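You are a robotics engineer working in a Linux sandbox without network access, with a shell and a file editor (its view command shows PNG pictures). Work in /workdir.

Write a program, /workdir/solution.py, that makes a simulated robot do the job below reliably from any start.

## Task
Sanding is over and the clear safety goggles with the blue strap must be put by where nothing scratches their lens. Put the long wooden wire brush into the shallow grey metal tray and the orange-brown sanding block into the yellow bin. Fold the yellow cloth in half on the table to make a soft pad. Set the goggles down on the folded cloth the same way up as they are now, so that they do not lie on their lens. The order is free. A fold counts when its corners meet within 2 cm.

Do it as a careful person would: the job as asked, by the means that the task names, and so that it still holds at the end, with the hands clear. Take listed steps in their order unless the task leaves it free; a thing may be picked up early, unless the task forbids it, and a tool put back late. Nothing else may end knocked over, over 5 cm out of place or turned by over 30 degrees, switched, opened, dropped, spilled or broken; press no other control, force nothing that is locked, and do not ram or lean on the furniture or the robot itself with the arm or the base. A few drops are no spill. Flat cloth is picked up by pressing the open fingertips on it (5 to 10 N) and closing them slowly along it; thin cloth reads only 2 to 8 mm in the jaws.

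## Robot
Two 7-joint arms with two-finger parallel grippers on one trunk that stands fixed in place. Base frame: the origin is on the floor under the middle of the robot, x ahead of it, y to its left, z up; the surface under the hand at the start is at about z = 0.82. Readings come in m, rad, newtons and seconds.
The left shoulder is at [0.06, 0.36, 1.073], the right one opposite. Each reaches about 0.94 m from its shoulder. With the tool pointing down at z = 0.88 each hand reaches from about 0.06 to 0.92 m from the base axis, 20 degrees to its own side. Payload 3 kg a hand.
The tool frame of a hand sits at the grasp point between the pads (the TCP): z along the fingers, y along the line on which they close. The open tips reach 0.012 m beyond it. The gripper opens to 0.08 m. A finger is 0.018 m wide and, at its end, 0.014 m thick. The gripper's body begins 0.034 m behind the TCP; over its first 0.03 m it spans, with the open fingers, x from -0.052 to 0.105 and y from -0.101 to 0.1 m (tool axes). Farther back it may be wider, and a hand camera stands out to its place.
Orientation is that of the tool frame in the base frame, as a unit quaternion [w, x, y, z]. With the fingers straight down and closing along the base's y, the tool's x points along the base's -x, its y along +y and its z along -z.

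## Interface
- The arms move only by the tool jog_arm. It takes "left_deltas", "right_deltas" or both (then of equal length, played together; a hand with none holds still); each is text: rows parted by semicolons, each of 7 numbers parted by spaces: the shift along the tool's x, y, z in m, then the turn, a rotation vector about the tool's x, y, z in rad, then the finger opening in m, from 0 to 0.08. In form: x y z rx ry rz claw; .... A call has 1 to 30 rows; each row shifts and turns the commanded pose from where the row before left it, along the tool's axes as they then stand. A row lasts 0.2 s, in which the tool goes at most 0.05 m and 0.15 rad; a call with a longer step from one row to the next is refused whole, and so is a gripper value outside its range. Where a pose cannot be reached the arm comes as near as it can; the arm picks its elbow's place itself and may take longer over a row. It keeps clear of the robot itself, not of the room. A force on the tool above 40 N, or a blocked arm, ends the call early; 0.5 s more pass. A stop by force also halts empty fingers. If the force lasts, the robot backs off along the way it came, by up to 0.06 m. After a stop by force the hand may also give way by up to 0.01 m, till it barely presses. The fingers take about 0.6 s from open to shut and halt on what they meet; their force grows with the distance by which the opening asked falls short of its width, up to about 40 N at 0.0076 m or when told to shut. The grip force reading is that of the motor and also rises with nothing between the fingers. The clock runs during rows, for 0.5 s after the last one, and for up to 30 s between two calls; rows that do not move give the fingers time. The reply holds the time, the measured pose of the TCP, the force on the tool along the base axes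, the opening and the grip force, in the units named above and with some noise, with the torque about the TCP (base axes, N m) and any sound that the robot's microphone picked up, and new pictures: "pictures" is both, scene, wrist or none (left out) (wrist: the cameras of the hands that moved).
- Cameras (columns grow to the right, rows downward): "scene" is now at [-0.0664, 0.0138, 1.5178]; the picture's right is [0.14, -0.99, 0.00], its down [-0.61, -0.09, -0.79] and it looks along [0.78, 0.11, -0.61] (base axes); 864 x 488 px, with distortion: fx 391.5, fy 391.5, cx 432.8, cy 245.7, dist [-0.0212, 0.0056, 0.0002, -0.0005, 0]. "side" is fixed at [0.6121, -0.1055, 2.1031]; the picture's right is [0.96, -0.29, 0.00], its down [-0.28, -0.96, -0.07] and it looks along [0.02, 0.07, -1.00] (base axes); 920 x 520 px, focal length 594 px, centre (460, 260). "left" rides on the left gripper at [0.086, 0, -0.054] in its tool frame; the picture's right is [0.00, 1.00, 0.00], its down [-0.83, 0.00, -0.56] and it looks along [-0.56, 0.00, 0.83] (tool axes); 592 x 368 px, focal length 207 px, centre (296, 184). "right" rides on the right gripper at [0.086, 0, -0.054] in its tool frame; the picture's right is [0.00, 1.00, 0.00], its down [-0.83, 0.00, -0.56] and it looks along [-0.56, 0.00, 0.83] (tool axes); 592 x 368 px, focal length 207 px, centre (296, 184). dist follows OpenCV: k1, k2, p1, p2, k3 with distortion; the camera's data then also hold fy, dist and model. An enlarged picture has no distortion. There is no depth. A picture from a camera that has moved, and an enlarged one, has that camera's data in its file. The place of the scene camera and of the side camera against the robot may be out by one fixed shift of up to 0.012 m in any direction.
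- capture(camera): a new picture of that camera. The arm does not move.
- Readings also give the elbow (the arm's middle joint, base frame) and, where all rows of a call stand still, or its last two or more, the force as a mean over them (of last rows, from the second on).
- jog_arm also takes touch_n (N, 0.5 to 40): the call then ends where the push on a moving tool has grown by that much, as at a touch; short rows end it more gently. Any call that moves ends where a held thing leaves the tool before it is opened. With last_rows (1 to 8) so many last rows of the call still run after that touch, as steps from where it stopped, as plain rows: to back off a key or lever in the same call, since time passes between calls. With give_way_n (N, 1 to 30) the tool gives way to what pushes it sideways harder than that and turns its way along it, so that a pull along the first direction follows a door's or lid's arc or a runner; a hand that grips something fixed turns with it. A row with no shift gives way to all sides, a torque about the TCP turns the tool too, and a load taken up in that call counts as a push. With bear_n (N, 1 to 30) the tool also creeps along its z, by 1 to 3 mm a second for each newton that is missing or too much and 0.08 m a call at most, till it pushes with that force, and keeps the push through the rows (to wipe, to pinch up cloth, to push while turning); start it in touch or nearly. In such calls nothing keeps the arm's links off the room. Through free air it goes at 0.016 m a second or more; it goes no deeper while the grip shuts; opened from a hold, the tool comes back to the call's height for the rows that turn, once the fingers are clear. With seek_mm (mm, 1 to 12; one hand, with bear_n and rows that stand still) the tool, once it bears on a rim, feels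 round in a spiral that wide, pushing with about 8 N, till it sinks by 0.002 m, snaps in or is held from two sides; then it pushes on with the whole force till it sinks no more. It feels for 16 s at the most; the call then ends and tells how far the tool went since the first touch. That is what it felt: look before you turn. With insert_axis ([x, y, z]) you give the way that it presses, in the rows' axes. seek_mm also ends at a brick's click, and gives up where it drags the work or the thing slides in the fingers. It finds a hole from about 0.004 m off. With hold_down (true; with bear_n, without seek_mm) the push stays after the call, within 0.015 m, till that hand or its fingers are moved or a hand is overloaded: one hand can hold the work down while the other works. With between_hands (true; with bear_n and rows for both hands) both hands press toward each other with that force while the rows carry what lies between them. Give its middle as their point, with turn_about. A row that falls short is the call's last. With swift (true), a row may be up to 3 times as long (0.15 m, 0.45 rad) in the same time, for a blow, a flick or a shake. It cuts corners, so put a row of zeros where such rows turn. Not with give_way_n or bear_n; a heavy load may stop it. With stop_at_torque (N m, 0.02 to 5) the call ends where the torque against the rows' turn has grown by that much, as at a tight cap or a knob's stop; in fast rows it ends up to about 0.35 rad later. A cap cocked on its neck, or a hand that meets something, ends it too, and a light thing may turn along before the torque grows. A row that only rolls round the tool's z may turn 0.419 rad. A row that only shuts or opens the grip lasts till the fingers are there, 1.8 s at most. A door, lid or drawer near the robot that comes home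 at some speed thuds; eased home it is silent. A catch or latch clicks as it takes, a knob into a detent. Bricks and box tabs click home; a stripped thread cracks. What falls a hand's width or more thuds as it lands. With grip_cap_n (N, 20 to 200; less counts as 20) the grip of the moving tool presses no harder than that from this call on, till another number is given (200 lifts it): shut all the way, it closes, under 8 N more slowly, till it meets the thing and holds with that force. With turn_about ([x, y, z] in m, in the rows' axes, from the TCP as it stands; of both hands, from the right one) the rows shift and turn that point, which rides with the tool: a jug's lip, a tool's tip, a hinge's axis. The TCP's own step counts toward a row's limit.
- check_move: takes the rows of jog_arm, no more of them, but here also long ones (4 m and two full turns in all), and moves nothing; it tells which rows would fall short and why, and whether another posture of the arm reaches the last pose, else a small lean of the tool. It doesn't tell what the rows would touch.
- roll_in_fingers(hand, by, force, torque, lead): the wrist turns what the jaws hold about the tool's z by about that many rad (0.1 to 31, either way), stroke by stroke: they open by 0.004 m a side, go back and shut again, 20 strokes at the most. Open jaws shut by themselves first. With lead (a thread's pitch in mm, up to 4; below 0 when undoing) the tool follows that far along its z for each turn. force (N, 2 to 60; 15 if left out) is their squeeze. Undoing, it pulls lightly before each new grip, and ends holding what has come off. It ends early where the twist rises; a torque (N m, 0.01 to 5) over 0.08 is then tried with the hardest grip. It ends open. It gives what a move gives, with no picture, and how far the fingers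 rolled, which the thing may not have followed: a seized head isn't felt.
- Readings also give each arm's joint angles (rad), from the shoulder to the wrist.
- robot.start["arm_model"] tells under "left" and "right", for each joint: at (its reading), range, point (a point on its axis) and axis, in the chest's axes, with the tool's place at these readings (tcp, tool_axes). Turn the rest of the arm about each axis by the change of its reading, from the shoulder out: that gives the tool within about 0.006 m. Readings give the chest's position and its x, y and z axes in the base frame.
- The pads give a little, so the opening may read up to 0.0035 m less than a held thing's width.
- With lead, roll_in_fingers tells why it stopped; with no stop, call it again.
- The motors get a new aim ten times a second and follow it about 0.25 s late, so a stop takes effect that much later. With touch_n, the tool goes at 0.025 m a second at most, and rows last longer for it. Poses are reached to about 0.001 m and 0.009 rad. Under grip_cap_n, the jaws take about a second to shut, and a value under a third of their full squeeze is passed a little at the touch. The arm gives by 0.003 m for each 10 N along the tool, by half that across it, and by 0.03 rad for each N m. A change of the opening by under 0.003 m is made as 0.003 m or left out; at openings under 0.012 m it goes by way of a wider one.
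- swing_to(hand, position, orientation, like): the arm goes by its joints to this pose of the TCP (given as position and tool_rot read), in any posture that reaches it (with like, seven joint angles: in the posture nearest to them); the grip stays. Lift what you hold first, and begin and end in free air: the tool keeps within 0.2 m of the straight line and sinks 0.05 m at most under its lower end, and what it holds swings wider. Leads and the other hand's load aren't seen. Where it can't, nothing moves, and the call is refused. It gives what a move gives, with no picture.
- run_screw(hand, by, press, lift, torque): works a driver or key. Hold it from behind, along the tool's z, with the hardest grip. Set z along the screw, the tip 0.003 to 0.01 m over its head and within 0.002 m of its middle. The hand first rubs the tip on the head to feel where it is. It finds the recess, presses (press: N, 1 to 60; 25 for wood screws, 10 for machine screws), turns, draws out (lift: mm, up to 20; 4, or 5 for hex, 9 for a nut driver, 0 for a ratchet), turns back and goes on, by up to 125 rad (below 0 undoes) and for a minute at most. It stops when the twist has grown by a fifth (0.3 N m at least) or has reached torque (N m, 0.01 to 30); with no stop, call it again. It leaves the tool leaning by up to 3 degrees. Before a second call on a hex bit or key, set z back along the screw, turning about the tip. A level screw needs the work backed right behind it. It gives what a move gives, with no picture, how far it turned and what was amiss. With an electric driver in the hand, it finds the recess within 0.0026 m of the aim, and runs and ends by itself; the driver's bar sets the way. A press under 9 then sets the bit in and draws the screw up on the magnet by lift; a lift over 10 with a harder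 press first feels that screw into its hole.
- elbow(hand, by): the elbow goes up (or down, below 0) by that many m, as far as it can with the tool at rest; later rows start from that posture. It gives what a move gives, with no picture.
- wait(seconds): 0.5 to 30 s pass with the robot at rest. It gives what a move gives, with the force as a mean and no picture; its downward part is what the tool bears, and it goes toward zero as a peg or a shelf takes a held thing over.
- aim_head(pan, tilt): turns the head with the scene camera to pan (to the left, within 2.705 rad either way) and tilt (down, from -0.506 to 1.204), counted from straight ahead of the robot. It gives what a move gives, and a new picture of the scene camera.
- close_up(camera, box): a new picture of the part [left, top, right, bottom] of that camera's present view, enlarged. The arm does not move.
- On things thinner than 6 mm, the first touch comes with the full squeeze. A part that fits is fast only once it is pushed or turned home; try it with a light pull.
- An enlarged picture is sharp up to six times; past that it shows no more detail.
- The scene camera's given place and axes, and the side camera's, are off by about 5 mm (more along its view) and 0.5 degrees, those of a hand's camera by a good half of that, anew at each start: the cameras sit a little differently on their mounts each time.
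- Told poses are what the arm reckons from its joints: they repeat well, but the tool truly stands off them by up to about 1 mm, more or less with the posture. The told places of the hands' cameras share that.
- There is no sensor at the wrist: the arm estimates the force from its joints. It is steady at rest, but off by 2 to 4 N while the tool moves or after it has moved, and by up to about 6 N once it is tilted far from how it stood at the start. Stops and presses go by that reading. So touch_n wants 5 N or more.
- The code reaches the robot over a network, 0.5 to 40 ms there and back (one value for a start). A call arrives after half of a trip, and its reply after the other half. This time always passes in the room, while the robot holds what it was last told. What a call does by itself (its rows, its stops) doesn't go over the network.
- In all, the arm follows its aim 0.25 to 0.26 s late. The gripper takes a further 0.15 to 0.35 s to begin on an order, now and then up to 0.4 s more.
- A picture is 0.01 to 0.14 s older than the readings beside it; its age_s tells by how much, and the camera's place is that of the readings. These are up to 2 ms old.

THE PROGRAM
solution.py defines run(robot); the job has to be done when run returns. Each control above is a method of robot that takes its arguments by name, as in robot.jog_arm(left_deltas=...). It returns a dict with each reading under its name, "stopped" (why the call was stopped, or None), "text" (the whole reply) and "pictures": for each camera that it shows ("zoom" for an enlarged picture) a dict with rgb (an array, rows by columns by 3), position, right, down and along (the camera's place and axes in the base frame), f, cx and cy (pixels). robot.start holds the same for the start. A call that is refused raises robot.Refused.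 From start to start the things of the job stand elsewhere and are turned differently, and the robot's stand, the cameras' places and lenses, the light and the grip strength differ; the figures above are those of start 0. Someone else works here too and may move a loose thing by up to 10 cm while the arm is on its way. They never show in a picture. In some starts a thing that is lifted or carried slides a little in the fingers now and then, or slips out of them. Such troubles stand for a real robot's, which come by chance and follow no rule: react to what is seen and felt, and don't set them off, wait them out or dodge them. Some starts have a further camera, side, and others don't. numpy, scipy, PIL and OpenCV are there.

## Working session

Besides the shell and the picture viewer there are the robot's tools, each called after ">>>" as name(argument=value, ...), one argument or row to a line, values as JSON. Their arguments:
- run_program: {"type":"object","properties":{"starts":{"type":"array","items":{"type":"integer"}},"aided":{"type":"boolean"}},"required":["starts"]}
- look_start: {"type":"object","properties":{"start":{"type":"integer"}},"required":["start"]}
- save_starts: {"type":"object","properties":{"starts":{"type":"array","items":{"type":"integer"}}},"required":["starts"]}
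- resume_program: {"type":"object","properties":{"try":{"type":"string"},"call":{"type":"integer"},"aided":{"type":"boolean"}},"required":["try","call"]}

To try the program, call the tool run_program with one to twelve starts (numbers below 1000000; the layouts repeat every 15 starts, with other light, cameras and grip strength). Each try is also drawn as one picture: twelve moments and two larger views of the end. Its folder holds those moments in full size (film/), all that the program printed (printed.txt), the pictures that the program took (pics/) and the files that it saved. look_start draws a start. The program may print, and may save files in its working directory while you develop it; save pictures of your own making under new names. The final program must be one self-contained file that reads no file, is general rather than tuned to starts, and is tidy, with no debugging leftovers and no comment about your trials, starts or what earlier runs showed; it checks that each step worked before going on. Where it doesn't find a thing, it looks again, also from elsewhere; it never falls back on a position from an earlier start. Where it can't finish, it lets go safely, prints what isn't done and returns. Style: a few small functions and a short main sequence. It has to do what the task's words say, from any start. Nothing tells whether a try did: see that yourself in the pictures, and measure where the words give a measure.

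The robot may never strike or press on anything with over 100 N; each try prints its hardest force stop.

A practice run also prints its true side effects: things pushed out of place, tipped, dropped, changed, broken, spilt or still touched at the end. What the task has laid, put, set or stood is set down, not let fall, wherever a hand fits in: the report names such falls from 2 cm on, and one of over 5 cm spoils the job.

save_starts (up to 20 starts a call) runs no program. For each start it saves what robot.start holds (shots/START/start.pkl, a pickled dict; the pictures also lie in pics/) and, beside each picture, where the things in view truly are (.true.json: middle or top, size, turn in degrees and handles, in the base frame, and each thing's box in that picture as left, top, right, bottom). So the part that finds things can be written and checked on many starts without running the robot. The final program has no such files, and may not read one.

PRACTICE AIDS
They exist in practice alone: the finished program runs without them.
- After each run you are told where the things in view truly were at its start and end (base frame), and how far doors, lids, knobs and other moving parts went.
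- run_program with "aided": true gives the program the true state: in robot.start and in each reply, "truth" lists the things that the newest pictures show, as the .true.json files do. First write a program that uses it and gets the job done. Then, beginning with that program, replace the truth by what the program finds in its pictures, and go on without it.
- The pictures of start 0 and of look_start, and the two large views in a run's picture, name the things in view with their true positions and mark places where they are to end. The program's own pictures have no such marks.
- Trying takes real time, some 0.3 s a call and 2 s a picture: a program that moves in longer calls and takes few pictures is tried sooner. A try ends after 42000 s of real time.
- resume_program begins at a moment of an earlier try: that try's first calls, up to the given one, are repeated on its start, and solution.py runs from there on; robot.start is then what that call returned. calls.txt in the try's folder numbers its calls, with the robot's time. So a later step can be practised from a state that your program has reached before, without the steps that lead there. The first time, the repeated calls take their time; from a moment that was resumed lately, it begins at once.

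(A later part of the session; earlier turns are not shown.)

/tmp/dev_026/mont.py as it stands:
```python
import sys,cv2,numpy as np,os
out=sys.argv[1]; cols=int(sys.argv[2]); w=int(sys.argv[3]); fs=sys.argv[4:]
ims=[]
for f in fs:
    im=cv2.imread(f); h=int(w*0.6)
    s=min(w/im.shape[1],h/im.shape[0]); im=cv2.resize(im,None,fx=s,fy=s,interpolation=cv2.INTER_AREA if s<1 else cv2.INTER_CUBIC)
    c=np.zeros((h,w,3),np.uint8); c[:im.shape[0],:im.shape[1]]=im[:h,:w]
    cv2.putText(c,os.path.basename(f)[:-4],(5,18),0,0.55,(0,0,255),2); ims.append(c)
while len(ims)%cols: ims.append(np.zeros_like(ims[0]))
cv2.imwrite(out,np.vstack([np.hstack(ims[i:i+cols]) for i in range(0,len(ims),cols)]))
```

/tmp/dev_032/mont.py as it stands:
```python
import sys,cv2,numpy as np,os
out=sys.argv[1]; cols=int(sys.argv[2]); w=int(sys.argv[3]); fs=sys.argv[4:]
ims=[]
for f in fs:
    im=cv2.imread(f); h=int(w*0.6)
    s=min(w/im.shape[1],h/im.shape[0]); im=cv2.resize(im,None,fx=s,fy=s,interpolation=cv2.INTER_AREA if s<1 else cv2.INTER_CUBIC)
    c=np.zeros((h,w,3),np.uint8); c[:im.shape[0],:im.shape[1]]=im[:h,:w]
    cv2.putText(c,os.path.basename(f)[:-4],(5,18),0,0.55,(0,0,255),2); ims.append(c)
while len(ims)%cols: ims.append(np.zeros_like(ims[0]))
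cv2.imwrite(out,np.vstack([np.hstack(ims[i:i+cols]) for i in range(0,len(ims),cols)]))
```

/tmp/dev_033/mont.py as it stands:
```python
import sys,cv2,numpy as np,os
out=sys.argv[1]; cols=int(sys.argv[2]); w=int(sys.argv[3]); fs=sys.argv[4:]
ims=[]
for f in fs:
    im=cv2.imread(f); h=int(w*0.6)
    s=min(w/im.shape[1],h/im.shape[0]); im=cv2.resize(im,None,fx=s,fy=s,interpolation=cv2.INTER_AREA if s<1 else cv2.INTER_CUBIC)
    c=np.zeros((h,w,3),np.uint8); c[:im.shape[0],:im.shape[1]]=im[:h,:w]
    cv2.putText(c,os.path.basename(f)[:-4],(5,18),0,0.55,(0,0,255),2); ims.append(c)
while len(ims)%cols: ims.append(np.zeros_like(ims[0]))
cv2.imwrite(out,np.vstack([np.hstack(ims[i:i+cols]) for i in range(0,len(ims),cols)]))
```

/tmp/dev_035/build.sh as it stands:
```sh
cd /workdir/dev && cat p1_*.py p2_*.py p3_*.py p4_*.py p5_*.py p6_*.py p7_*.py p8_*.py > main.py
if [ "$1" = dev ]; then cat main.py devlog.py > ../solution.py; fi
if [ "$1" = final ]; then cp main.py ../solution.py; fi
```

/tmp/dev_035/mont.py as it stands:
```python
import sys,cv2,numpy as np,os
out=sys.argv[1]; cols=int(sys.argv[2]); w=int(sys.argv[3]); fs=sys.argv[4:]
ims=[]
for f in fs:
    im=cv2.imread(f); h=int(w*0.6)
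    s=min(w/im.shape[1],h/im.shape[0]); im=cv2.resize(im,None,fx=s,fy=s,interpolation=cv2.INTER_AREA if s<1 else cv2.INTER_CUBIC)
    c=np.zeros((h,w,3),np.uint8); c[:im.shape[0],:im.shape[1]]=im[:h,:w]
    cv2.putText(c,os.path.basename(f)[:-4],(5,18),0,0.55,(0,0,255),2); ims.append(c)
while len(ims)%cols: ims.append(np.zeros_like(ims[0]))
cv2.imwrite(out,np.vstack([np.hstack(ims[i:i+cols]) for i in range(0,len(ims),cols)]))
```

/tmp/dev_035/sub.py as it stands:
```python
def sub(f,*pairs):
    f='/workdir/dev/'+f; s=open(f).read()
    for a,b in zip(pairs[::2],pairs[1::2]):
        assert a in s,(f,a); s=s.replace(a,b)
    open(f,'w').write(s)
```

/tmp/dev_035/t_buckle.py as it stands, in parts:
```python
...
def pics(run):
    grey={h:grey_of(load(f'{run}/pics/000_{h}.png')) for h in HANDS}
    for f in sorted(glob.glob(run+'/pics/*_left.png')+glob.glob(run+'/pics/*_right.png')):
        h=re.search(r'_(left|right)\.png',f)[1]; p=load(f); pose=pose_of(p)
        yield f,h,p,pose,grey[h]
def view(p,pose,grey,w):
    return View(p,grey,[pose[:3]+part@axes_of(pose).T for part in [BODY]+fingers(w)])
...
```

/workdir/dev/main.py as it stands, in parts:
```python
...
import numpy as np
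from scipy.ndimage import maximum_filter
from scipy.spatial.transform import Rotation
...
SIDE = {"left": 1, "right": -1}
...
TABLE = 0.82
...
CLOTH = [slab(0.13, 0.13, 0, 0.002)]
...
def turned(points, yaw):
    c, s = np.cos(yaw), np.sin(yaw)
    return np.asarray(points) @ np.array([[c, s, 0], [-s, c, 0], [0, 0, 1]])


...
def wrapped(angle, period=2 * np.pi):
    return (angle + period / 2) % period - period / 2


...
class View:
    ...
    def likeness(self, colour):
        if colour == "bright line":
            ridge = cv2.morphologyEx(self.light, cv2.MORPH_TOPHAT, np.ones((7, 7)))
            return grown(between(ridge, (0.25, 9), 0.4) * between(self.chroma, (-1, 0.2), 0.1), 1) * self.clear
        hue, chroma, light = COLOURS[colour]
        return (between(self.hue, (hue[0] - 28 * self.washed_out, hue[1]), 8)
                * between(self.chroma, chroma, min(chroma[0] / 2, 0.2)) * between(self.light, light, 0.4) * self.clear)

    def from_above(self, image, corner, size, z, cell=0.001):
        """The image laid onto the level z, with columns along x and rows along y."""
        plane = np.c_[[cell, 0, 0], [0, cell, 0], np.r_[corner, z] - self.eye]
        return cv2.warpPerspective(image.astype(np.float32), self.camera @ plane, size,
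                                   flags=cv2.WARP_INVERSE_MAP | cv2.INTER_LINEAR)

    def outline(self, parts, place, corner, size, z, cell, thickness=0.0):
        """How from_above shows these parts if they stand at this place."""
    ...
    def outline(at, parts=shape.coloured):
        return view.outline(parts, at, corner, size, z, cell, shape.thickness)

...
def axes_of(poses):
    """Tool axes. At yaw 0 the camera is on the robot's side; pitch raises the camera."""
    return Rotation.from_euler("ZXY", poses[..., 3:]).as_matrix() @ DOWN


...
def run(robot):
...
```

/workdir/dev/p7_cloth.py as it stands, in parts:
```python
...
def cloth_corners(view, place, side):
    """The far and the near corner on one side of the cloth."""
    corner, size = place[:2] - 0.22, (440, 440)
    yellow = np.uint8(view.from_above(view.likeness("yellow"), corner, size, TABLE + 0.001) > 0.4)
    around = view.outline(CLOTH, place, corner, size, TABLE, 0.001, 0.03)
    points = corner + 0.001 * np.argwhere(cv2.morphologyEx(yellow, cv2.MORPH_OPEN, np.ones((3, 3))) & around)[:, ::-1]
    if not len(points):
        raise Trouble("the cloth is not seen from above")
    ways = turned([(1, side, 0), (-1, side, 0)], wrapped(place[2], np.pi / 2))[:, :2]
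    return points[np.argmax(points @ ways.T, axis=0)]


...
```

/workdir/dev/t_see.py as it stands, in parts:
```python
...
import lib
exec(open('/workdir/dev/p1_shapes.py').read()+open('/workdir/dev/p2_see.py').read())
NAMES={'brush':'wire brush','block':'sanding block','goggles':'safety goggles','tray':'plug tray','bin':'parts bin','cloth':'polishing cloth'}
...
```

```bash
cd /workdir; cat > /tmp/t246.py <<'E'
import sys; sys.path.insert(0,'/workdir/dev')
from t_buckle import *
for f,h,p,pose,grey in pics('runs/035_start246'):
    n=int(f.split('/')[-1][:3])
    if 150<=n<=190: print(f.split('/')[-1],pose.round(3))
E
python3 /tmp/t246.py; python3 dev/mont.py /tmp/m246.png 2 592 runs/035_start246/pics/162_left.png runs/035_start246/pics/163_right.png runs/035_start246/pics/167_left.png runs/035_start246/pics/168_right.png
```

```text
150_right.png [ 0.598 -0.302  0.979  1.151  0.003 -0.01 ]
152_left.png [ 0.441  0.239  1.22   0.003 -0.004 -0.174]
153_right.png [ 4.60e-01 -2.69e-01  1.22e+00 -4.00e-03 -1.00e-03 -1.76e-01]
155_left.png [ 6.010e-01  7.200e-02  9.770e-01 -2.037e+00  0.000e+00  2.000e-03]
156_right.png [ 5.070e-01 -1.160e-01  9.770e-01  1.113e+00 -1.000e-03  1.000e-03]
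162_left.png [ 0.604  0.058  0.834 -2.055  0.003 -0.01 ]
163_right.png [ 0.522 -0.1    0.834  1.092 -0.004 -0.005]
167_left.png [ 6.580e-01  3.300e-02  8.460e-01 -2.045e+00 -1.000e-03  4.000e-03]
168_right.png [ 0.574 -0.128  0.846  1.09   0.003 -0.013]
173_left.png [ 6.570e-01  3.100e-02  8.460e-01 -2.048e+00  2.000e-03 -1.000e-03]
174_right.png [ 0.573 -0.128  0.846  1.091  0.002 -0.007]
178_left.png [ 0.656  0.03   0.846 -2.054 -0.    -0.005]
179_right.png [ 0.573 -0.127  0.845  1.094  0.    -0.008]
183_left.png [ 6.560e-01  3.100e-02  9.800e-01 -2.048e+00  6.000e-03 -2.000e-03]
184_right.png [ 0.574 -0.128  0.981  1.093 -0.002 -0.003]
187_left.png [ 0.525  0.308  1.017  0.303  0.003 -0.004]
```

View /tmp/m246.png

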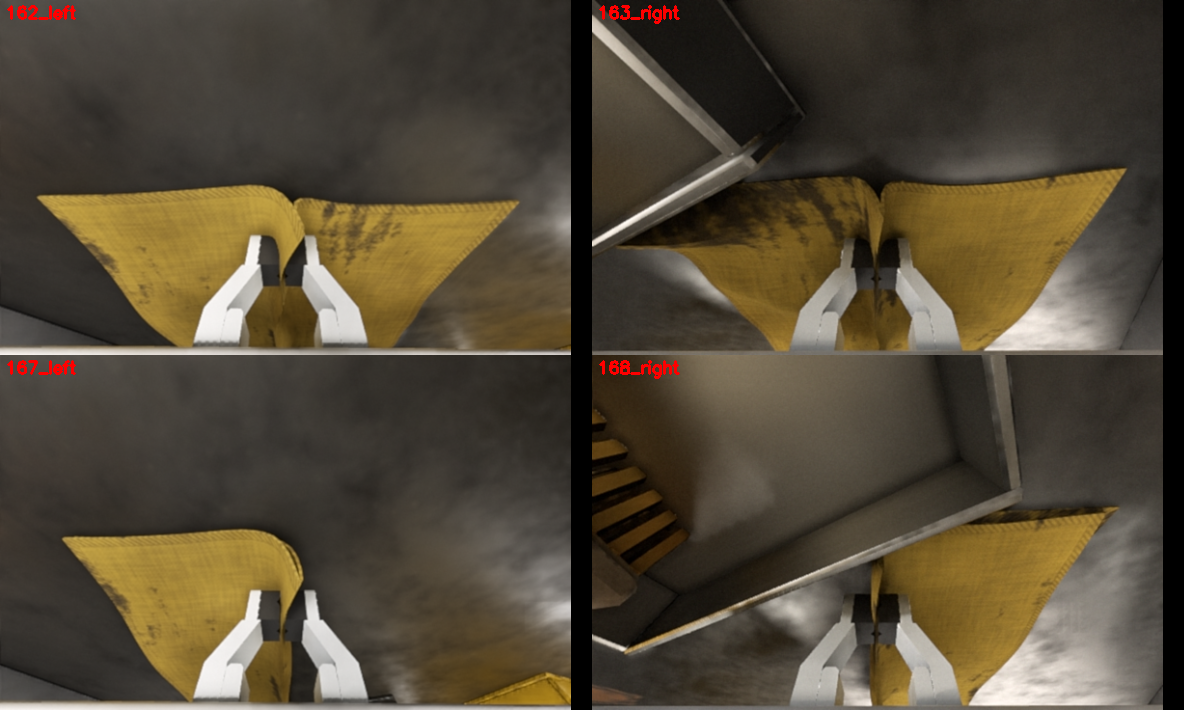

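```bash
cd /workdir; cat > /tmp/t_blob.py <<'E'
import sys; sys.path.insert(0,'/workdir/dev')
from t_buckle import *
from scipy.ndimage import label
from multiprocessing import Pool
def cc(view, place, side, least):
    corner, size = place[:2] - 0.22, (440, 440)
    yellow = np.uint8(view.from_above(view.likeness("yellow"), corner, size, TABLE + 0.001) > 0.4)
    around = view.outline(CLOTH, place, corner, size, TABLE, 0.001, 0.03)
    m=cv2.morphologyEx(yellow, cv2.MORPH_OPEN, np.ones((3, 3))) & around
    patches=label(m)[0]
    sizes=np.bincount(patches.ravel())
    m=m&(sizes[patches]>least)
    points = corner + 0.001 * np.argwhere(m)[:, ::-1]
    ways = turned([(1, side, 0), (-1, side, 0)], wrapped(place[2], np.pi / 2))[:, :2]
    return points[np.argmax(points @ ways.T, axis=0)], sorted(sizes[1:])[::-1][:5]
def one(run):
    out=[];pin={}
    for f,h,p,pose,grey in pics(run):
        if abs(abs(wrapped(pose[3]))-np.pi/2)>0.6 or pose[2]>0.85 or abs(pose[4:]).max()>0.05: continue
        if np.sign(pose[3])!=-SIDE[h]: continue
        kind='pinch' if pose[2]<0.839 else 'laid'
        if kind=='pinch': pin[h]=pose
        if h not in pin: continue
        yaw=pin[h][3]+SIDE[h]*np.pi/2
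        place=np.r_[pin[h][:2]+turned([0,-SIDE[h]*0.105,0],yaw)[:2],yaw]
        r=[]
        try:
          for least in (0,400,1000):
            c,s=cc(view(p,pose,grey,0.005),place,SIDE[h],least); r.append(SIDE[h]*(c-pose[:2])@axes_of(pose)[:2,1]*1000)
        except Exception as e: out.append(f'{f[-12:]} {e}'); continue
        if abs(r[0]-r[2]).max()>1: out.append(f"{f.split('/')[-1][:5]} {kind} {np.round(r).tolist()} {[int(x) for x in s]}")
    return run.split('/')[-1]+' '+' | '.join(out)
if __name__=='__main__':
    with Pool(4) as P:
        for l in P.map(one,sys.argv[1:]): print(l)
E
timeout 550 python3 /tmp/t_blob.py runs/033_* runs/035_* runs/032_*
```

```text
033_start227 070_r laid [[-11.0, -109.0], [1.0, -109.0], [1.0, -109.0]] [10930, 43, 25, 24]
033_start228 
033_start229 086_r laid [[0.0, -113.0], [-7.0, -113.0], [-7.0, -113.0]] [11403, 48, 24, 23, 15]
033_start230 
033_start231 
033_start232 
033_start233 
033_start234 
033_start235 079_r laid [[2.0, -96.0], [-5.0, -96.0], [-5.0, -96.0]] [8766, 48] | 091_r laid [[1.0, -96.0], [-5.0, -96.0], [-5.0, -96.0]] [8909, 53]
033_start236 
033_start237 
033_start240 067_r laid [[-5.0, -109.0], [-5.0, -112.0], [-5.0, -112.0]] [10687, 12, 12, 12, 9]
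035_start238 
035_start239 092_r laid [[-8.0, -103.0], [-8.0, -104.0], [-8.0, -104.0]] [9976, 31, 24, 12, 9]
035_start241 
035_start242 
035_start243 
035_start244 
035_start245 087_r laid [[1.0, -106.0], [-5.0, -109.0], [-5.0, -109.0]] [10579, 35, 34, 12, 12]
035_start246 
035_start247 
035_start248 069_r laid [[-8.0, -100.0], [-6.0, -100.0], [-6.0, -100.0]] [9217, 46, 21, 15] | 075_r laid [[-9.0, -99.0], [-6.0, -99.0], [-6.0, -99.0]] [9365, 47, 27] | 081_r laid [[-9.0, -100.0], [-6.0, -100.0], [-6.0, -100.0]] [9152, 56, 24, 16, 12]
035_start249 
035_start252 
032_start15 
032_start216 
032_start221 084_r laid [[-9.0, -110.0], [-6.0, -115.0], [-6.0, -115.0]] [11368, 53, 33, 26, 18]
032_start223 
032_start224 
032_start225 091_r laid [[-5.0, -100.0], [-3.0, -103.0], [-3.0, -103.0]] [9768, 24, 18, 15, 9]
032_start226 
032_start30 151_r laid [[-6.0, -108.0], [-6.0, -109.0], [-6.0, -109.0]] [10408, 21, 19, 18, 15]
032_start32 085_r laid [[-4.0, -102.0], [-4.0, -105.0], [-4.0, -105.0]] [9834, 25, 15, 12, 9] | 091_r laid [[-6.0, -103.0], [-6.0, -104.0], [-6.0, -104.0]] [9724, 12, 9, 9] | 103_r laid [[-6.0, -104.0], [-6.0, -105.0], [-6.0, -105.0]] [9848, 23, 12, 9, 9]
032_start69 106_r pinch [[42.0, -92.0], [31.0, -92.0], [31.0, -92.0]] [8613, 658, 15] | 123_r pinch [[39.0, -91.0], [88.0, -91.0], [-3.0, -91.0]] [7938, 856, 310, 93, 15] | 140_r pinch [[27.0, -90.0], [86.0, -90.0], [-6.0, -90.0]] [7660, 940, 244, 25] | 240_r laid [[-6.0, -92.0], [-4.0, -92.0], [-4.0, -92.0]] [7855, 32, 15]
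```

```bash
cd /workdir; sed -e 's/if abs(r\[0\]-r\[2\]).max()>1:/if True:/' /tmp/t_blob.py > /tmp/t_blob2.py; python3 /tmp/t_blob2.py runs/035_start246 | tr '|' '\n'
```

```text
035_start246 162_l pinch [[102.0, -106.0], [102.0, -106.0], [102.0, -106.0]] [18059] 
 163_r pinch [[110.0, -95.0], [110.0, -95.0], [110.0, -95.0]] [10568, 6959] 
 167_l laid [[2.0, -109.0], [2.0, -109.0], [2.0, -109.0]] [11662] 
 168_r laid [[-4.0, -103.0], [-4.0, -103.0], [-4.0, -103.0]] [11357] 
 173_l laid [[-3.0, -105.0], [-3.0, -105.0], [-3.0, -105.0]] [11799] 
 174_r laid [[-3.0, -104.0], [-3.0, -104.0], [-3.0, -104.0]] [11286, 12] 
 178_l laid [[1.0, -105.0], [1.0, -105.0], [1.0, -105.0]] [11978] 
 179_r laid [[-3.0, -105.0], [-3.0, -105.0], [-3.0, -105.0]] [11551, 24]
```

```bash
cd /workdir; sed -e "s/yaw=pin\[h\]\[3\]+SIDE\[h\]\*np.pi\/2/yaw=pin['left'][3]+np.pi\/2/; s/place=np.r_\[pin\[h\]\[:2\]+turned(\[0,-SIDE\[h\]\*0.105,0\],yaw)\[:2\],yaw\]/place=np.r_[pin['left'][:2]+turned([0,-0.105,0],yaw)[:2],yaw]/" /tmp/t_blob2.py > /tmp/t_blob3.py; grep -n "pin\[" /tmp/t_blob3.py; python3 /tmp/t_blob3.py runs/035_start246 | tr '|' '\n'; grep -n -i "cloth" runs/035_start246/printed.txt | head
```

```text
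22:        if kind=='pinch': pin[h]=pose
24:        yaw=pin['left'][3]+np.pi/2
25:        place=np.r_[pin['left'][:2]+turned([0,-0.105,0],yaw)[:2],yaw]
035_start246 162_l pinch [[102.0, -106.0], [102.0, -106.0], [102.0, -106.0]] [18059] 
 163_r pinch [[111.0, -96.0], [111.0, -96.0], [111.0, -96.0]] [10546, 6953] 
 167_l laid [[2.0, -109.0], [2.0, -109.0], [2.0, -109.0]] [11662] 
 168_r laid [[98.0, -104.0], [-3.0, -104.0], [-3.0, -104.0]] [11366, 39, 32, 30] 
 173_l laid [[-3.0, -105.0], [-3.0, -105.0], [-3.0, -105.0]] [11799] 
 174_r laid [[99.0, -104.0], [-3.0, -104.0], [-3.0, -104.0]] [11273, 30, 26, 20, 15] 
 178_l laid [[1.0, -105.0], [1.0, -105.0], [1.0, -105.0]] [11978] 
 179_r laid [[99.0, -105.0], [-2.0, -105.0], [-2.0, -105.0]] [11575, 35, 21, 19, 9]
7:fold: the cloth's corners do not meet
8:fold: the cloth's corners do not meet
9:fold: the cloth's corners do not meet
10:fold: the cloth's corners do not meet
11:fold: the cloth's corners do not meet
12:fold: the cloth's corners do not meet
13:Not done: folding the cloth (the cloth's corners do not meet)
```

```bash
cd /workdir/dev; python3 - <<'E'
from sub import sub
sub('p7_cloth.py','''    points = corner + 0.001 * np.argwhere(cv2.morphologyEx(yellow, cv2.MORPH_OPEN, np.ones((3, 3))) & around)[:, ::-1]
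''','''    patches = label(cv2.morphologyEx(yellow, cv2.MORPH_OPEN, np.ones((3, 3))) & around)[0]
    large = (patches > 0) & (np.bincount(patches.ravel())[patches] > 200)
    points = corner + 0.001 * np.argwhere(large)[:, ::-1]
''')
sub('p1_shapes.py','from scipy.ndimage import maximum_filter','from scipy.ndimage import label, maximum_filter')
E
cd ..; sh dev/build.sh final; cmp solution.py dev/main.py; awk 'length>120' solution.py; grep -n "label" solution.py; python3 -m pyflakes solution.py 2>&1 | head; python3 dev/t_buckle.py runs/035_start238 runs/035_start245; cp solution.py /tmp/solution_042.py; rm -rf /tmp/dev_042; cp -r dev /tmp/dev_042; sed -n 330,720p solution.py
```

```text
13:from scipy.ndimage import label, maximum_filter
985:    patches = label(cv2.morphologyEx(yellow, cv2.MORPH_OPEN, np.ones((3, 3))) & around)[0]
python3.13: No module named pyflakes
035_start238 091_l p 103/-103=-0 | 092_r p 108/-102=6 | 097_l l 1/-107=4 | 098_r l -9/-107=-6
035_start245 080_l p 101/-105=-5 | 081_r p 113/-104=9 | 086_l l -1/-107=1 | 087_r l -5/-108=-2
    aside = np.cross(fingers_way, np.cross(shoulder(hand) - behind, fingers_way))
    return behind + 0.088 * aside / np.linalg.norm(aside, axis=-1, keepdims=True)


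def stretch(hand, poses):
    """Distance from the shoulder to the wrist, which a straight arm makes 0.719."""
    return np.linalg.norm(wrist(hand, poses) - shoulder(hand), axis=-1)


def route(hand, start, goal, reach=0.68):
    """The poses on the way to a goal. Far moves and wide turns are made within this reach, off the back wall."""
    def drawn_in(pose):
        out = pose[:2] - shoulder(hand)[:2]
        return np.r_[shoulder(hand)[:2] + out * min(1, reach / np.linalg.norm(out)), pose[2:]]

    middle = [start, goal] if close(start, goal, 0.15, 0.5) else [drawn_in(start), drawn_in(goal)]
    return np.array([unwound(hand, pose) for pose in (start, *middle, goal)])


def spaced(ways, step):
    """The ways, cut alike into rows that are no longer than step."""
    legs = np.abs([np.diff(way, axis=0) for way in ways])
    counts = np.ceil(np.maximum(np.linalg.norm(legs[..., :3], axis=-1) / step, legs[..., 3:].sum(-1) / 0.14).max(0))
    return [np.vstack([way[:1]] + [np.linspace(a, b, int(count) + 1)[1:] for a, b, count in zip(way, way[1:], counts)])
            for way in ways]


def as_text(rows):
    return "; ".join(" ".join(f"{value:.5f}" for value in row) for row in rows)


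class Arms:
    """Both arms' latest readings, and their moves."""

    def __init__(self, robot):
        self.robot, self.state = robot, robot.start
        self.claw = dict.fromkeys(HANDS, OPEN)

    def pose(self, hand):
        w, x, y, z = self.state[hand + "_tool_rot"]
        turn = Rotation.from_quat([x, y, z, w]) * Rotation.from_matrix(DOWN)
        return unwound(hand, np.r_[self.state[hand + "_position"], turn.as_euler("ZXY")])

    def width(self, hand):
        return self.state[hand + "_grip_width"]

    def jog(self, rows, **options):
        """Plays each hand's rows. Gives the reason if they were stopped."""
        for first in range(0, len(next(iter(rows.values()))), 30):
            texts = {hand + "_deltas": as_text(rows[hand][first:first + 30]) for hand in rows}
            try:
                self.state = self.robot.jog_arm(**texts, **options)
            except self.robot.Refused as refusal:
                raise Trouble(refusal)
            if "left the tool" in str(self.state["stopped"]):
                raise Trouble("it slipped out of the jaws")
            if self.state["stopped"]:
                return self.state["stopped"]

    def move(self, paths, step=0.04, **options):
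        """Takes each hand through its poses in straight lines. Gives the reason if that was stopped."""
        ways = [np.array([self.pose(hand)] + [unwound(hand, pose) for pose in path]) for hand, path in paths.items()]
        rows = {}
        for hand, way in zip(paths, spaced(ways, step)):
            poses = np.r_[way, way[-1:]]
            axes = Rotation.from_matrix(axes_of(poses))
            back = axes[:-1].inv()
            shifts, turns = back.apply(np.diff(poses[:, :3], axis=0)), (back * axes[1:]).as_rotvec()
            rows[hand] = np.c_[shifts, turns, [self.claw[hand]] * len(shifts)]
        return self.jog(rows, **options)

    def go(self, paths, step=0.04):
        """A move through free air, which has to arrive."""
        for _ in range(2):
            stopped = self.move(paths, step)
            if stopped:
                raise Trouble(stopped)
            if all(close(self.pose(hand), path[-1], 0.005, 0.06) for hand, path in paths.items()):
                return
            paths = {hand: path[-1:] for hand, path in paths.items()}
        raise Trouble("an arm did not get to its pose")

    def travel(self, goals):
        """Goes to poses above the bench, straight up first."""
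        paths = {}
        for hand, goal in goals.items():
            start, goal = self.pose(hand), np.array(goal, float)
            if not close(start, goal, 0.005, 0.03):
                start[2] = max(start[2], min(goal[2], TABLE + 0.16))
                paths[hand] = route(hand, start, goal)
        if paths:
            self.go(paths)

    def relax(self):
        """Swings an arm back to its first posture, at the same pose, if its elbow has wandered off."""
        for hand in HANDS:
            if abs(self.state[hand + "_joint angles"][2]) > 0.7:
                with contextlib.suppress(self.robot.Refused):
                    self.state = self.robot.swing_to(hand=hand, position=self.state[hand + "_position"],
                                                     orientation=self.state[hand + "_tool_rot"],
                                                     like=self.robot.start[hand + "_joint angles"])

    def lower(self, hand, pose):
        """Goes down to a pose, slowly at the end, or until a touch is felt twice. Gives how far above it that was."""
        self.move({hand: [pose + HOVER * 0.15]}, 0.005, touch_n=8)
        for touch in (5, 8):
            if self.pose(hand)[2] > pose[2] + 0.006:
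                self.move({hand: [pose]}, 0.002, touch_n=touch)
        return self.pose(hand)[2] - pose[2]

    def grip(self, openings, **options):
        self.claw.update(openings)
        self.jog({hand: [[0] * 6 + [opening]] * 2 for hand, opening in openings.items()}, **options)


# ---------------------------------------------------------------- choosing grips and spots

MAP_CORNER, MAP_SIZE, MAP_CELL = np.array([0.2, -1.0]), (550, 900), 0.002
CLEARANCES, CLEARANCE_COSTS = (0.014, 0.008, 0.004), np.array([[0], [1], [3]])  # room left round the hand

# Where a thing is gripped (across, height), the top of the gripped faces, how far along it the grip may lie,
# the jaws' opening, the widths that it may read, the squeeze, and how far the hand may pitch and roll.
Handle = namedtuple("Handle", "across height top along opening widths squeeze pitches rolls")
HANDLES = {
    "brush": Handle(0, 0.025, 0.038, np.linspace(-0.08, 0.08, 7), OPEN, (0.01, 0.043), 200,
                    (-15, 0, 12, 24, 36, 48), (8, 16, 24)),
    "block": Handle(0, 0.023, 0.031, np.linspace(-0.036, 0.036, 7), OPEN, (0.028, 0.073), 200,
                    (-12, 0, 10, 20, 30, 40, 50), (5, 10, 15, 20)),
    "goggles": Handle(-0.057, 0.066, 0.076, (0,), 0.07, (0.015, 0.055), 20, (0, 15, 30), (8,)),
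}
EDGE_HANDLE = HANDLES["block"]._replace(height=0.054, top=0.066, opening=0.058, widths=(0.028, 0.045))
FINGERTIPS = Handle(0, 0.037, 0.035, (-0.008, 0), 0.012, (0, 0), 200, (-35, -25, 0, 25, 35, 45, 55), (15, 30))

# Where a thing goes: into or onto what, that one's inner half size and floor height, the thing's feet,
# how far over the edge they may seem to be, and the spots there to choose from.
Goal = namedtuple("Goal", "name half_size floor feet slack spots")
GOALS = {
    "brush": Goal("tray", (0.127, 0.082), 0.004, slab(0.115, 0.014, 0, 0), 0.003,
                  combos((0,), (-0.03, 0, 0.03), np.radians((-24, -12, 0, 12, 24, 156, 168, 180, 192, 204)))),
    "block": Goal("bin", (0.072, 0.107), 0.004, slab(0.056, 0.034, 0, 0), 0.03,
                  np.r_[combos((-0.005, 0, 0.005), np.arange(-0.06, 0.01, 0.012), (0, np.pi)),
                        combos((0,), (-0.03, 0.03), (np.pi / 2, -np.pi / 2))]),
    "goggles": Goal("pad", (0.0625, 0.13), 0.004, np.array([(-0.04, -0.045, 0), (0.04, -0.045, 0), (0, 0.075, 0)]),
                    0.003, combos((0,), (0,), (0, np.pi))),
}

Grip = namedtuple("Grip", "hand handle flip along pitch")
Plan = namedtuple("Plan", "cost grip pose spot relay", defaults=[None])  # relay: spots to put it by on, for a new grip


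def map_cells(points):
    cells = np.clip(((points[..., :2] - MAP_CORNER) / MAP_CELL + 0.5).astype(int), 0, np.array(MAP_SIZE) - 1)
    return cells[..., 1], cells[..., 0]


def height_map(parts):
    heights = np.zeros(MAP_SIZE[::-1], np.float32)
    for part in sorted(parts, key=lambda part: part[:, 2].max()):
        fill(heights, (part[:, :2] - MAP_CORNER) / MAP_CELL, part[:, 2].max())
    return heights


def margin(name, place, goal_place):
    """How far inside its goal's edges a thing's feet are."""
    feet = turned(placed(GOALS[name].feet, place) - [*goal_place[:2], 0], -goal_place[2])
    return np.min(GOALS[name].half_size - np.abs(feet[:, :2]))


def goal_spots(name, goal_place):
    """Rows of (x, y, yaw, floor height, cost)."""
    goal = GOALS[name]
    places = [np.r_[placed([*spot[:2], 0], goal_place)[:2], goal_place[2] + spot[2]] for spot in goal.spots]
    margins = np.array([margin(name, place, goal_place) for place in places])
    return np.c_[places, [goal.floor] * len(places), np.maximum(0.018 - margins, 0) / 0.005][margins > 0.007]


def as_spots(places, room, hand):
    """Spots on the bench, which cost more where they are far from this hand's shoulder or have little room."""
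    reach = np.linalg.norm(places[:, :2] - shoulder(hand)[:2], axis=1)
    return np.c_[places, 0 * room, np.maximum(reach - 0.74, 0) / 0.025 + np.maximum(0.035 - room, 0) / 0.01]


def cheapest_spots(spots, count):
    return spots[np.argsort(spots[:, 4])[:count]]


def fingertips(poses):
    """From the TCP to where the nearly shut fingers touch a level top."""
    tips = np.vstack(fingers(FINGERTIPS.opening)) @ axes_of(poses).transpose(0, 2, 1)
    lowest = tips[..., 2:] < tips[..., 2:].min(1, keepdims=True) + 0.001
    return np.sum(tips * lowest, 1) / lowest.sum(1)


def hand_poses(grip, spots):
    """The hand's poses, at each roll, for a thing at these spots, with what each costs by itself."""
    handle = grip.handle
    rolls = np.radians(np.r_[0, handle.rolls, np.negative(handle.rolls)])
    spots, roll = np.repeat(spots, len(rolls), 0), np.tile(rolls, len(spots))
    x, y, yaw, floor, cost = spots.T
    poses = np.c_[x + grip.along * np.cos(yaw) - handle.across * np.sin(yaw),
                  y + grip.along * np.sin(yaw) + handle.across * np.cos(yaw),
                  TABLE + floor + handle.height, yaw + grip.flip, roll, np.full(len(x), grip.pitch)]
    if handle is FINGERTIPS:
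        poses[:, :3] -= fingertips(poses)
    reach = np.maximum(stretch(grip.hand, poses), stretch(grip.hand, poses + HOVER))
    wound = abs(twist(grip.hand, poses))
    cost = cost + (roll / 0.22) ** 2 + np.maximum(reach - 0.69, 0) / 0.015 + np.maximum(wound - 2, 0)
    usable = (reach < 0.714) & (wound < 2.55)
    return poses[usable], cost[usable], spots[usable]


def rises(hand, poses, points, maps):
    """How far each pose has to be raised for these points of the tool and the wrist to clear each height map."""
    points = poses[:, None, :3] + points @ axes_of(poses).transpose(0, 2, 1)
    points = np.hstack([points, wrist(hand, poses)[:, None] + WRIST])
    cells = map_cells(points)
    return np.maximum([(heights[cells] - points[..., 2]).max(1, initial=0) for heights in maps], 0)


def best_pose(grip, spots, clearing, failed, taking):
    """The cheapest way for this grip to take a thing from a spot, or to set it down at one of several."""
    handle = grip.handle
    poses, cost, spots = hand_poses(grip, spots)
    if not len(poses):
        return Plan(np.inf, grip, None, None)
    for pose in failed:
        cost = cost + 4 * (np.abs(wrapped(poses - pose)[:, [0, 1, 3, 4, 5]] * [15, 15, 1, 1, 1]).max(1) < 0.15)
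    rise = clearing(grip.hand, poses)
    higher_tip = handle.height - 0.012 + handle.widths[1] / 2 * np.abs(np.sin(poses[:, 4]))
    most_rise = handle.top - 0.003 - higher_tip if taking else 0.042
    cost = np.where(rise <= most_rise, cost + CLEARANCE_COSTS + rise / 0.004, np.inf)
    level, best = np.unravel_index(np.argmin(cost), cost.shape)
    return Plan(cost[level, best], grip, poses[best] + [0, 0, rise[level, best], 0, 0, 0], spots[best])


def grips_of(handle):
    return [Grip(hand, handle, flip, along, np.radians(pitch))
            for hand, flip, along, pitch in itertools.product(HANDS, (0, np.pi), handle.along, handle.pitches)]


def awkwardness(grip):
    """A long thing that is gripped far off its middle may pivot in the jaws."""
    return (grip.along / 0.06) ** 2 + max(abs(grip.along) - 0.036, 0) / 0.01 + (grip.pitch / 0.6) ** 2


# ---------------------------------------------------------------- the bench

WATCH = {"left": (0.44, 0.56, 1.2, -0.6, 0, 0), "right": (0.44, -0.62, 1.2, 0.6, 0, 0)}
SURVEY = ({"left": (0.44, 0.24, 1.22, 0, 0, -0.17), "right": (0.46, -0.27, 1.22, 0, 0, -0.17)},
          {"left": (0.7, 0.27, 1.15, 0, 0, 0), "right": (0.72, -0.28, 1.15, 0, 0, 0)},
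          {"left": (0.42, 0.08, 1.12, 0.6, 0, 0), "right": (0.58, -0.55, 1.15, 0.9, 0, 0)})
MAP_X = MAP_CORNER[0] + MAP_CELL * np.arange(MAP_SIZE[0])


def coloured_cells(views, *colours):
    """The map's cells that show one of these colours."""
    return np.any([view.from_above(view.likeness(colour), MAP_CORNER, MAP_SIZE, TABLE, MAP_CELL) > 0.5
                   for view in views for colour in colours], 0)


def far_edge_of(views):
    """The bench's far edge, which shows against the yellow cabinet behind it."""
    cells = np.uint8(coloured_cells(views, "yellow", "deep yellow", "blue"))
    cells = cv2.morphologyEx(cells, cv2.MORPH_CLOSE, np.ones((7, 7)))
    rows = cells[cells[:, MAP_X > 1.12].mean(1) > 0.6]
    if len(rows) < 20:
        return None
    return np.percentile([MAP_X[(row == 0) & (MAP_X < 1.12)].max() for row in rows], 30)


class Bench:
    """What is known of the things on the bench, and the looks that keep it up to date."""

    def __init__(self, robot):
        self.robot, self.arms = robot, Arms(robot)
        self.grey = {hand: grey_of(robot.start["pictures"][hand]) for hand in HANDS}
        self.places, self.shapes = {}, dict(SHAPES)
        self.held, self.unsettled, self.failed = {}, set(), []
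        self.far_edge, self.fixtures, self.fold_gap = None, None, None

    def view(self, hand):
        hiding = []
        for each in HANDS:
            pose = self.arms.pose(each)
            parts = [BODY] + fingers(self.arms.width(each)) + (self.held[each].parts if each in self.held else [])
            parts += [] if each == hand else [NECK] + FITTINGS
            hiding += [pose[:3] + part @ axes_of(pose).T for part in parts]
        return View(self.robot.capture(camera=hand)["pictures"][hand], self.grey[hand], hiding)

    def loose(self):
        return [name for name in self.places if name not in [load.name for load in self.held.values()]]

    def parts(self, name):
        return [placed(part, self.places[name]) for part in self.shapes[name].solid]

    def sight(self, name, views, near=None):
        """The best fit in these views, near a place or else anywhere on the bench."""
        areas = [(np.array([self.far_edge - 0.3, view.eye[1], 0]), 0.34) if near is None else (near, 0.12)
                 for view in views]
        fits = []
        for shapes in ([SHAPES[name]], TOPPLED.get(name, [])):
            if all(fit.quality < 0.6 for fit in fits):
                fits += [locate(view, shape, *area, self.far_edge)
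                         for shape in shapes for view, area in zip(views, areas)]
        return max(fits, key=lambda fit: fit.quality)

    def find(self, name, views, anywhere=False):
        """Finds a thing near its last place, or anywhere. Tells whether it was seen."""
        if not anywhere and name not in self.places:
            return False
        fit = self.sight(name, views, self.sight(name, views).place if anywhere else self.places[name])
        if fit.quality > fit.shape.least_fit:
            self.places[name], self.shapes[name] = fit.place, fit.shape
        return fit.quality > fit.shape.least_fit

    def follow(self, name, views):
        """Like find, for poorer views: the place only changes if the thing has clearly been moved."""
        fit = self.sight(name, views, self.places[name])
        moved = np.linalg.norm(fit.place[:2] - self.places[name][:2]) > 0.025
        seen = fit.quality > fit.shape.least_fit + 0.15 * moved
        if seen and moved:
            self.places[name], self.shapes[name] = fit.place, fit.shape
        return seen

    def look(self, hand, names):
        """Looks for things with this hand's camera, and for those that it misses with the other one."""
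        views = [self.view(hand)]
        for name in self.loose():
            if name not in names and np.linalg.norm(self.places[name][:2] - self.arms.pose(hand)[:2]) < 0.25:
                self.follow(name, views)
        missed = [name for name in names if not self.find(name, views)]
        views = missed and [self.view(OTHER[hand])]
        return all([self.follow(name, views) for name in missed])

    def survey(self, names, from_nearer=False):
        """Looks over the whole bench, from other places too while one of these things stays unseen."""
        self.arms.travel(SURVEY[0])
        self.arms.relax()
        for stations in SURVEY[1:] + SURVEY[:1] if from_nearer else SURVEY:
            self.arms.travel(stations)
            views = [self.view(hand) for hand in HANDS]
            self.far_edge = self.far_edge or far_edge_of(views)
            if self.far_edge:
                for name in set(self.loose()) - set(names):
                    self.follow(name, views)
                known = len(self.places)
                names = [name for name in names
                         if not (self.find(name, views) or self.find(name, views, anywhere=True))]
                if len(self.places) > known:
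                    self.map_fixtures(views)
                if not names:
                    return
        raise Trouble("cannot see the " + " or the ".join(names or ["bench"]))

    def map_fixtures(self, views):
        """Maps the other coloured things, the bench's front lip and the wall behind it."""
        known = sum(view.outline([np.vstack(SHAPES[name].solid)], place, MAP_CORNER, MAP_SIZE, TABLE, MAP_CELL, 0.02)
                    for view in views for name, place in self.places.items())
        others = np.uint8(coloured_cells(views, "bright yellow", "blue") & (known == 0))
        others = cv2.morphologyEx(others, cv2.MORPH_OPEN, np.ones((9, 9)))
        self.fixtures = np.float32(TABLE + 0.042 * others * (MAP_X < self.far_edge - 0.02))
        self.fixtures[:, MAP_X < self.far_edge - 0.597] = TABLE + 0.066
        self.fixtures[:, MAP_X > self.far_edge + 0.072] = 2

    def maps(self, rooms, name=None):
        """Heights that the hand has to stay above: one map for each room left round all but the named thing."""
        parts = [part for other in self.loose() if other not in (name, "cloth", "pad") for part in self.parts(other)]
        others = np.maximum(height_map(parts), self.fixtures)
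        widened = (grown(others + (others > TABLE + 0.01) * np.float32(room / 2), round(room / MAP_CELL))
                   for room in rooms)
        return [np.maximum(heights, TABLE + 0.003) for heights in widened]

    def room(self, name, places):
        """How far the thing would be from all others and from the far edge, at each of these places."""
        taken = np.uint8((self.fixtures > TABLE + 0.01) | (MAP_X > self.far_edge))
        for other in set(self.places) - {name}:
            fill(taken, (np.vstack(self.parts(other))[:, :2] - MAP_CORNER) / MAP_CELL)
        room = cv2.distanceTransform(1 - taken, cv2.DIST_L2, 5) - cv2.distanceTransform(taken, cv2.DIST_L2, 5)
        rim = np.unique(box_points(self.shapes[name]) @ [1, 1j, 0])
        rims = places[:, :1] + 1j * places[:, 1:2] + np.exp(1j * places[:, 2:]) * rim
        return MAP_CELL * room[map_cells(np.dstack([rims.real, rims.imag]))].min(1)

    def free_spots(self, name, hand):
        """Bare places on the bench to put a thing by, cheapest where it is near and well in this hand's reach."""
        sideways = [place[1] for place in self.places.values()]
        places = combos(np.arange(self.far_edge - 0.55, self.far_edge - 0.05, 0.02),
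                        np.arange(min(sideways), max(sideways), 0.02), np.radians(np.arange(0, 360, 30)))
        room = self.room(name, places)
        spots = as_spots(places, room, hand)[room > 0.012]
        spots[:, 4] += np.linalg.norm(spots[:, :2] - self.places[name][:2], axis=1) / 0.1
        return cheapest_spots(spots, 800)
```

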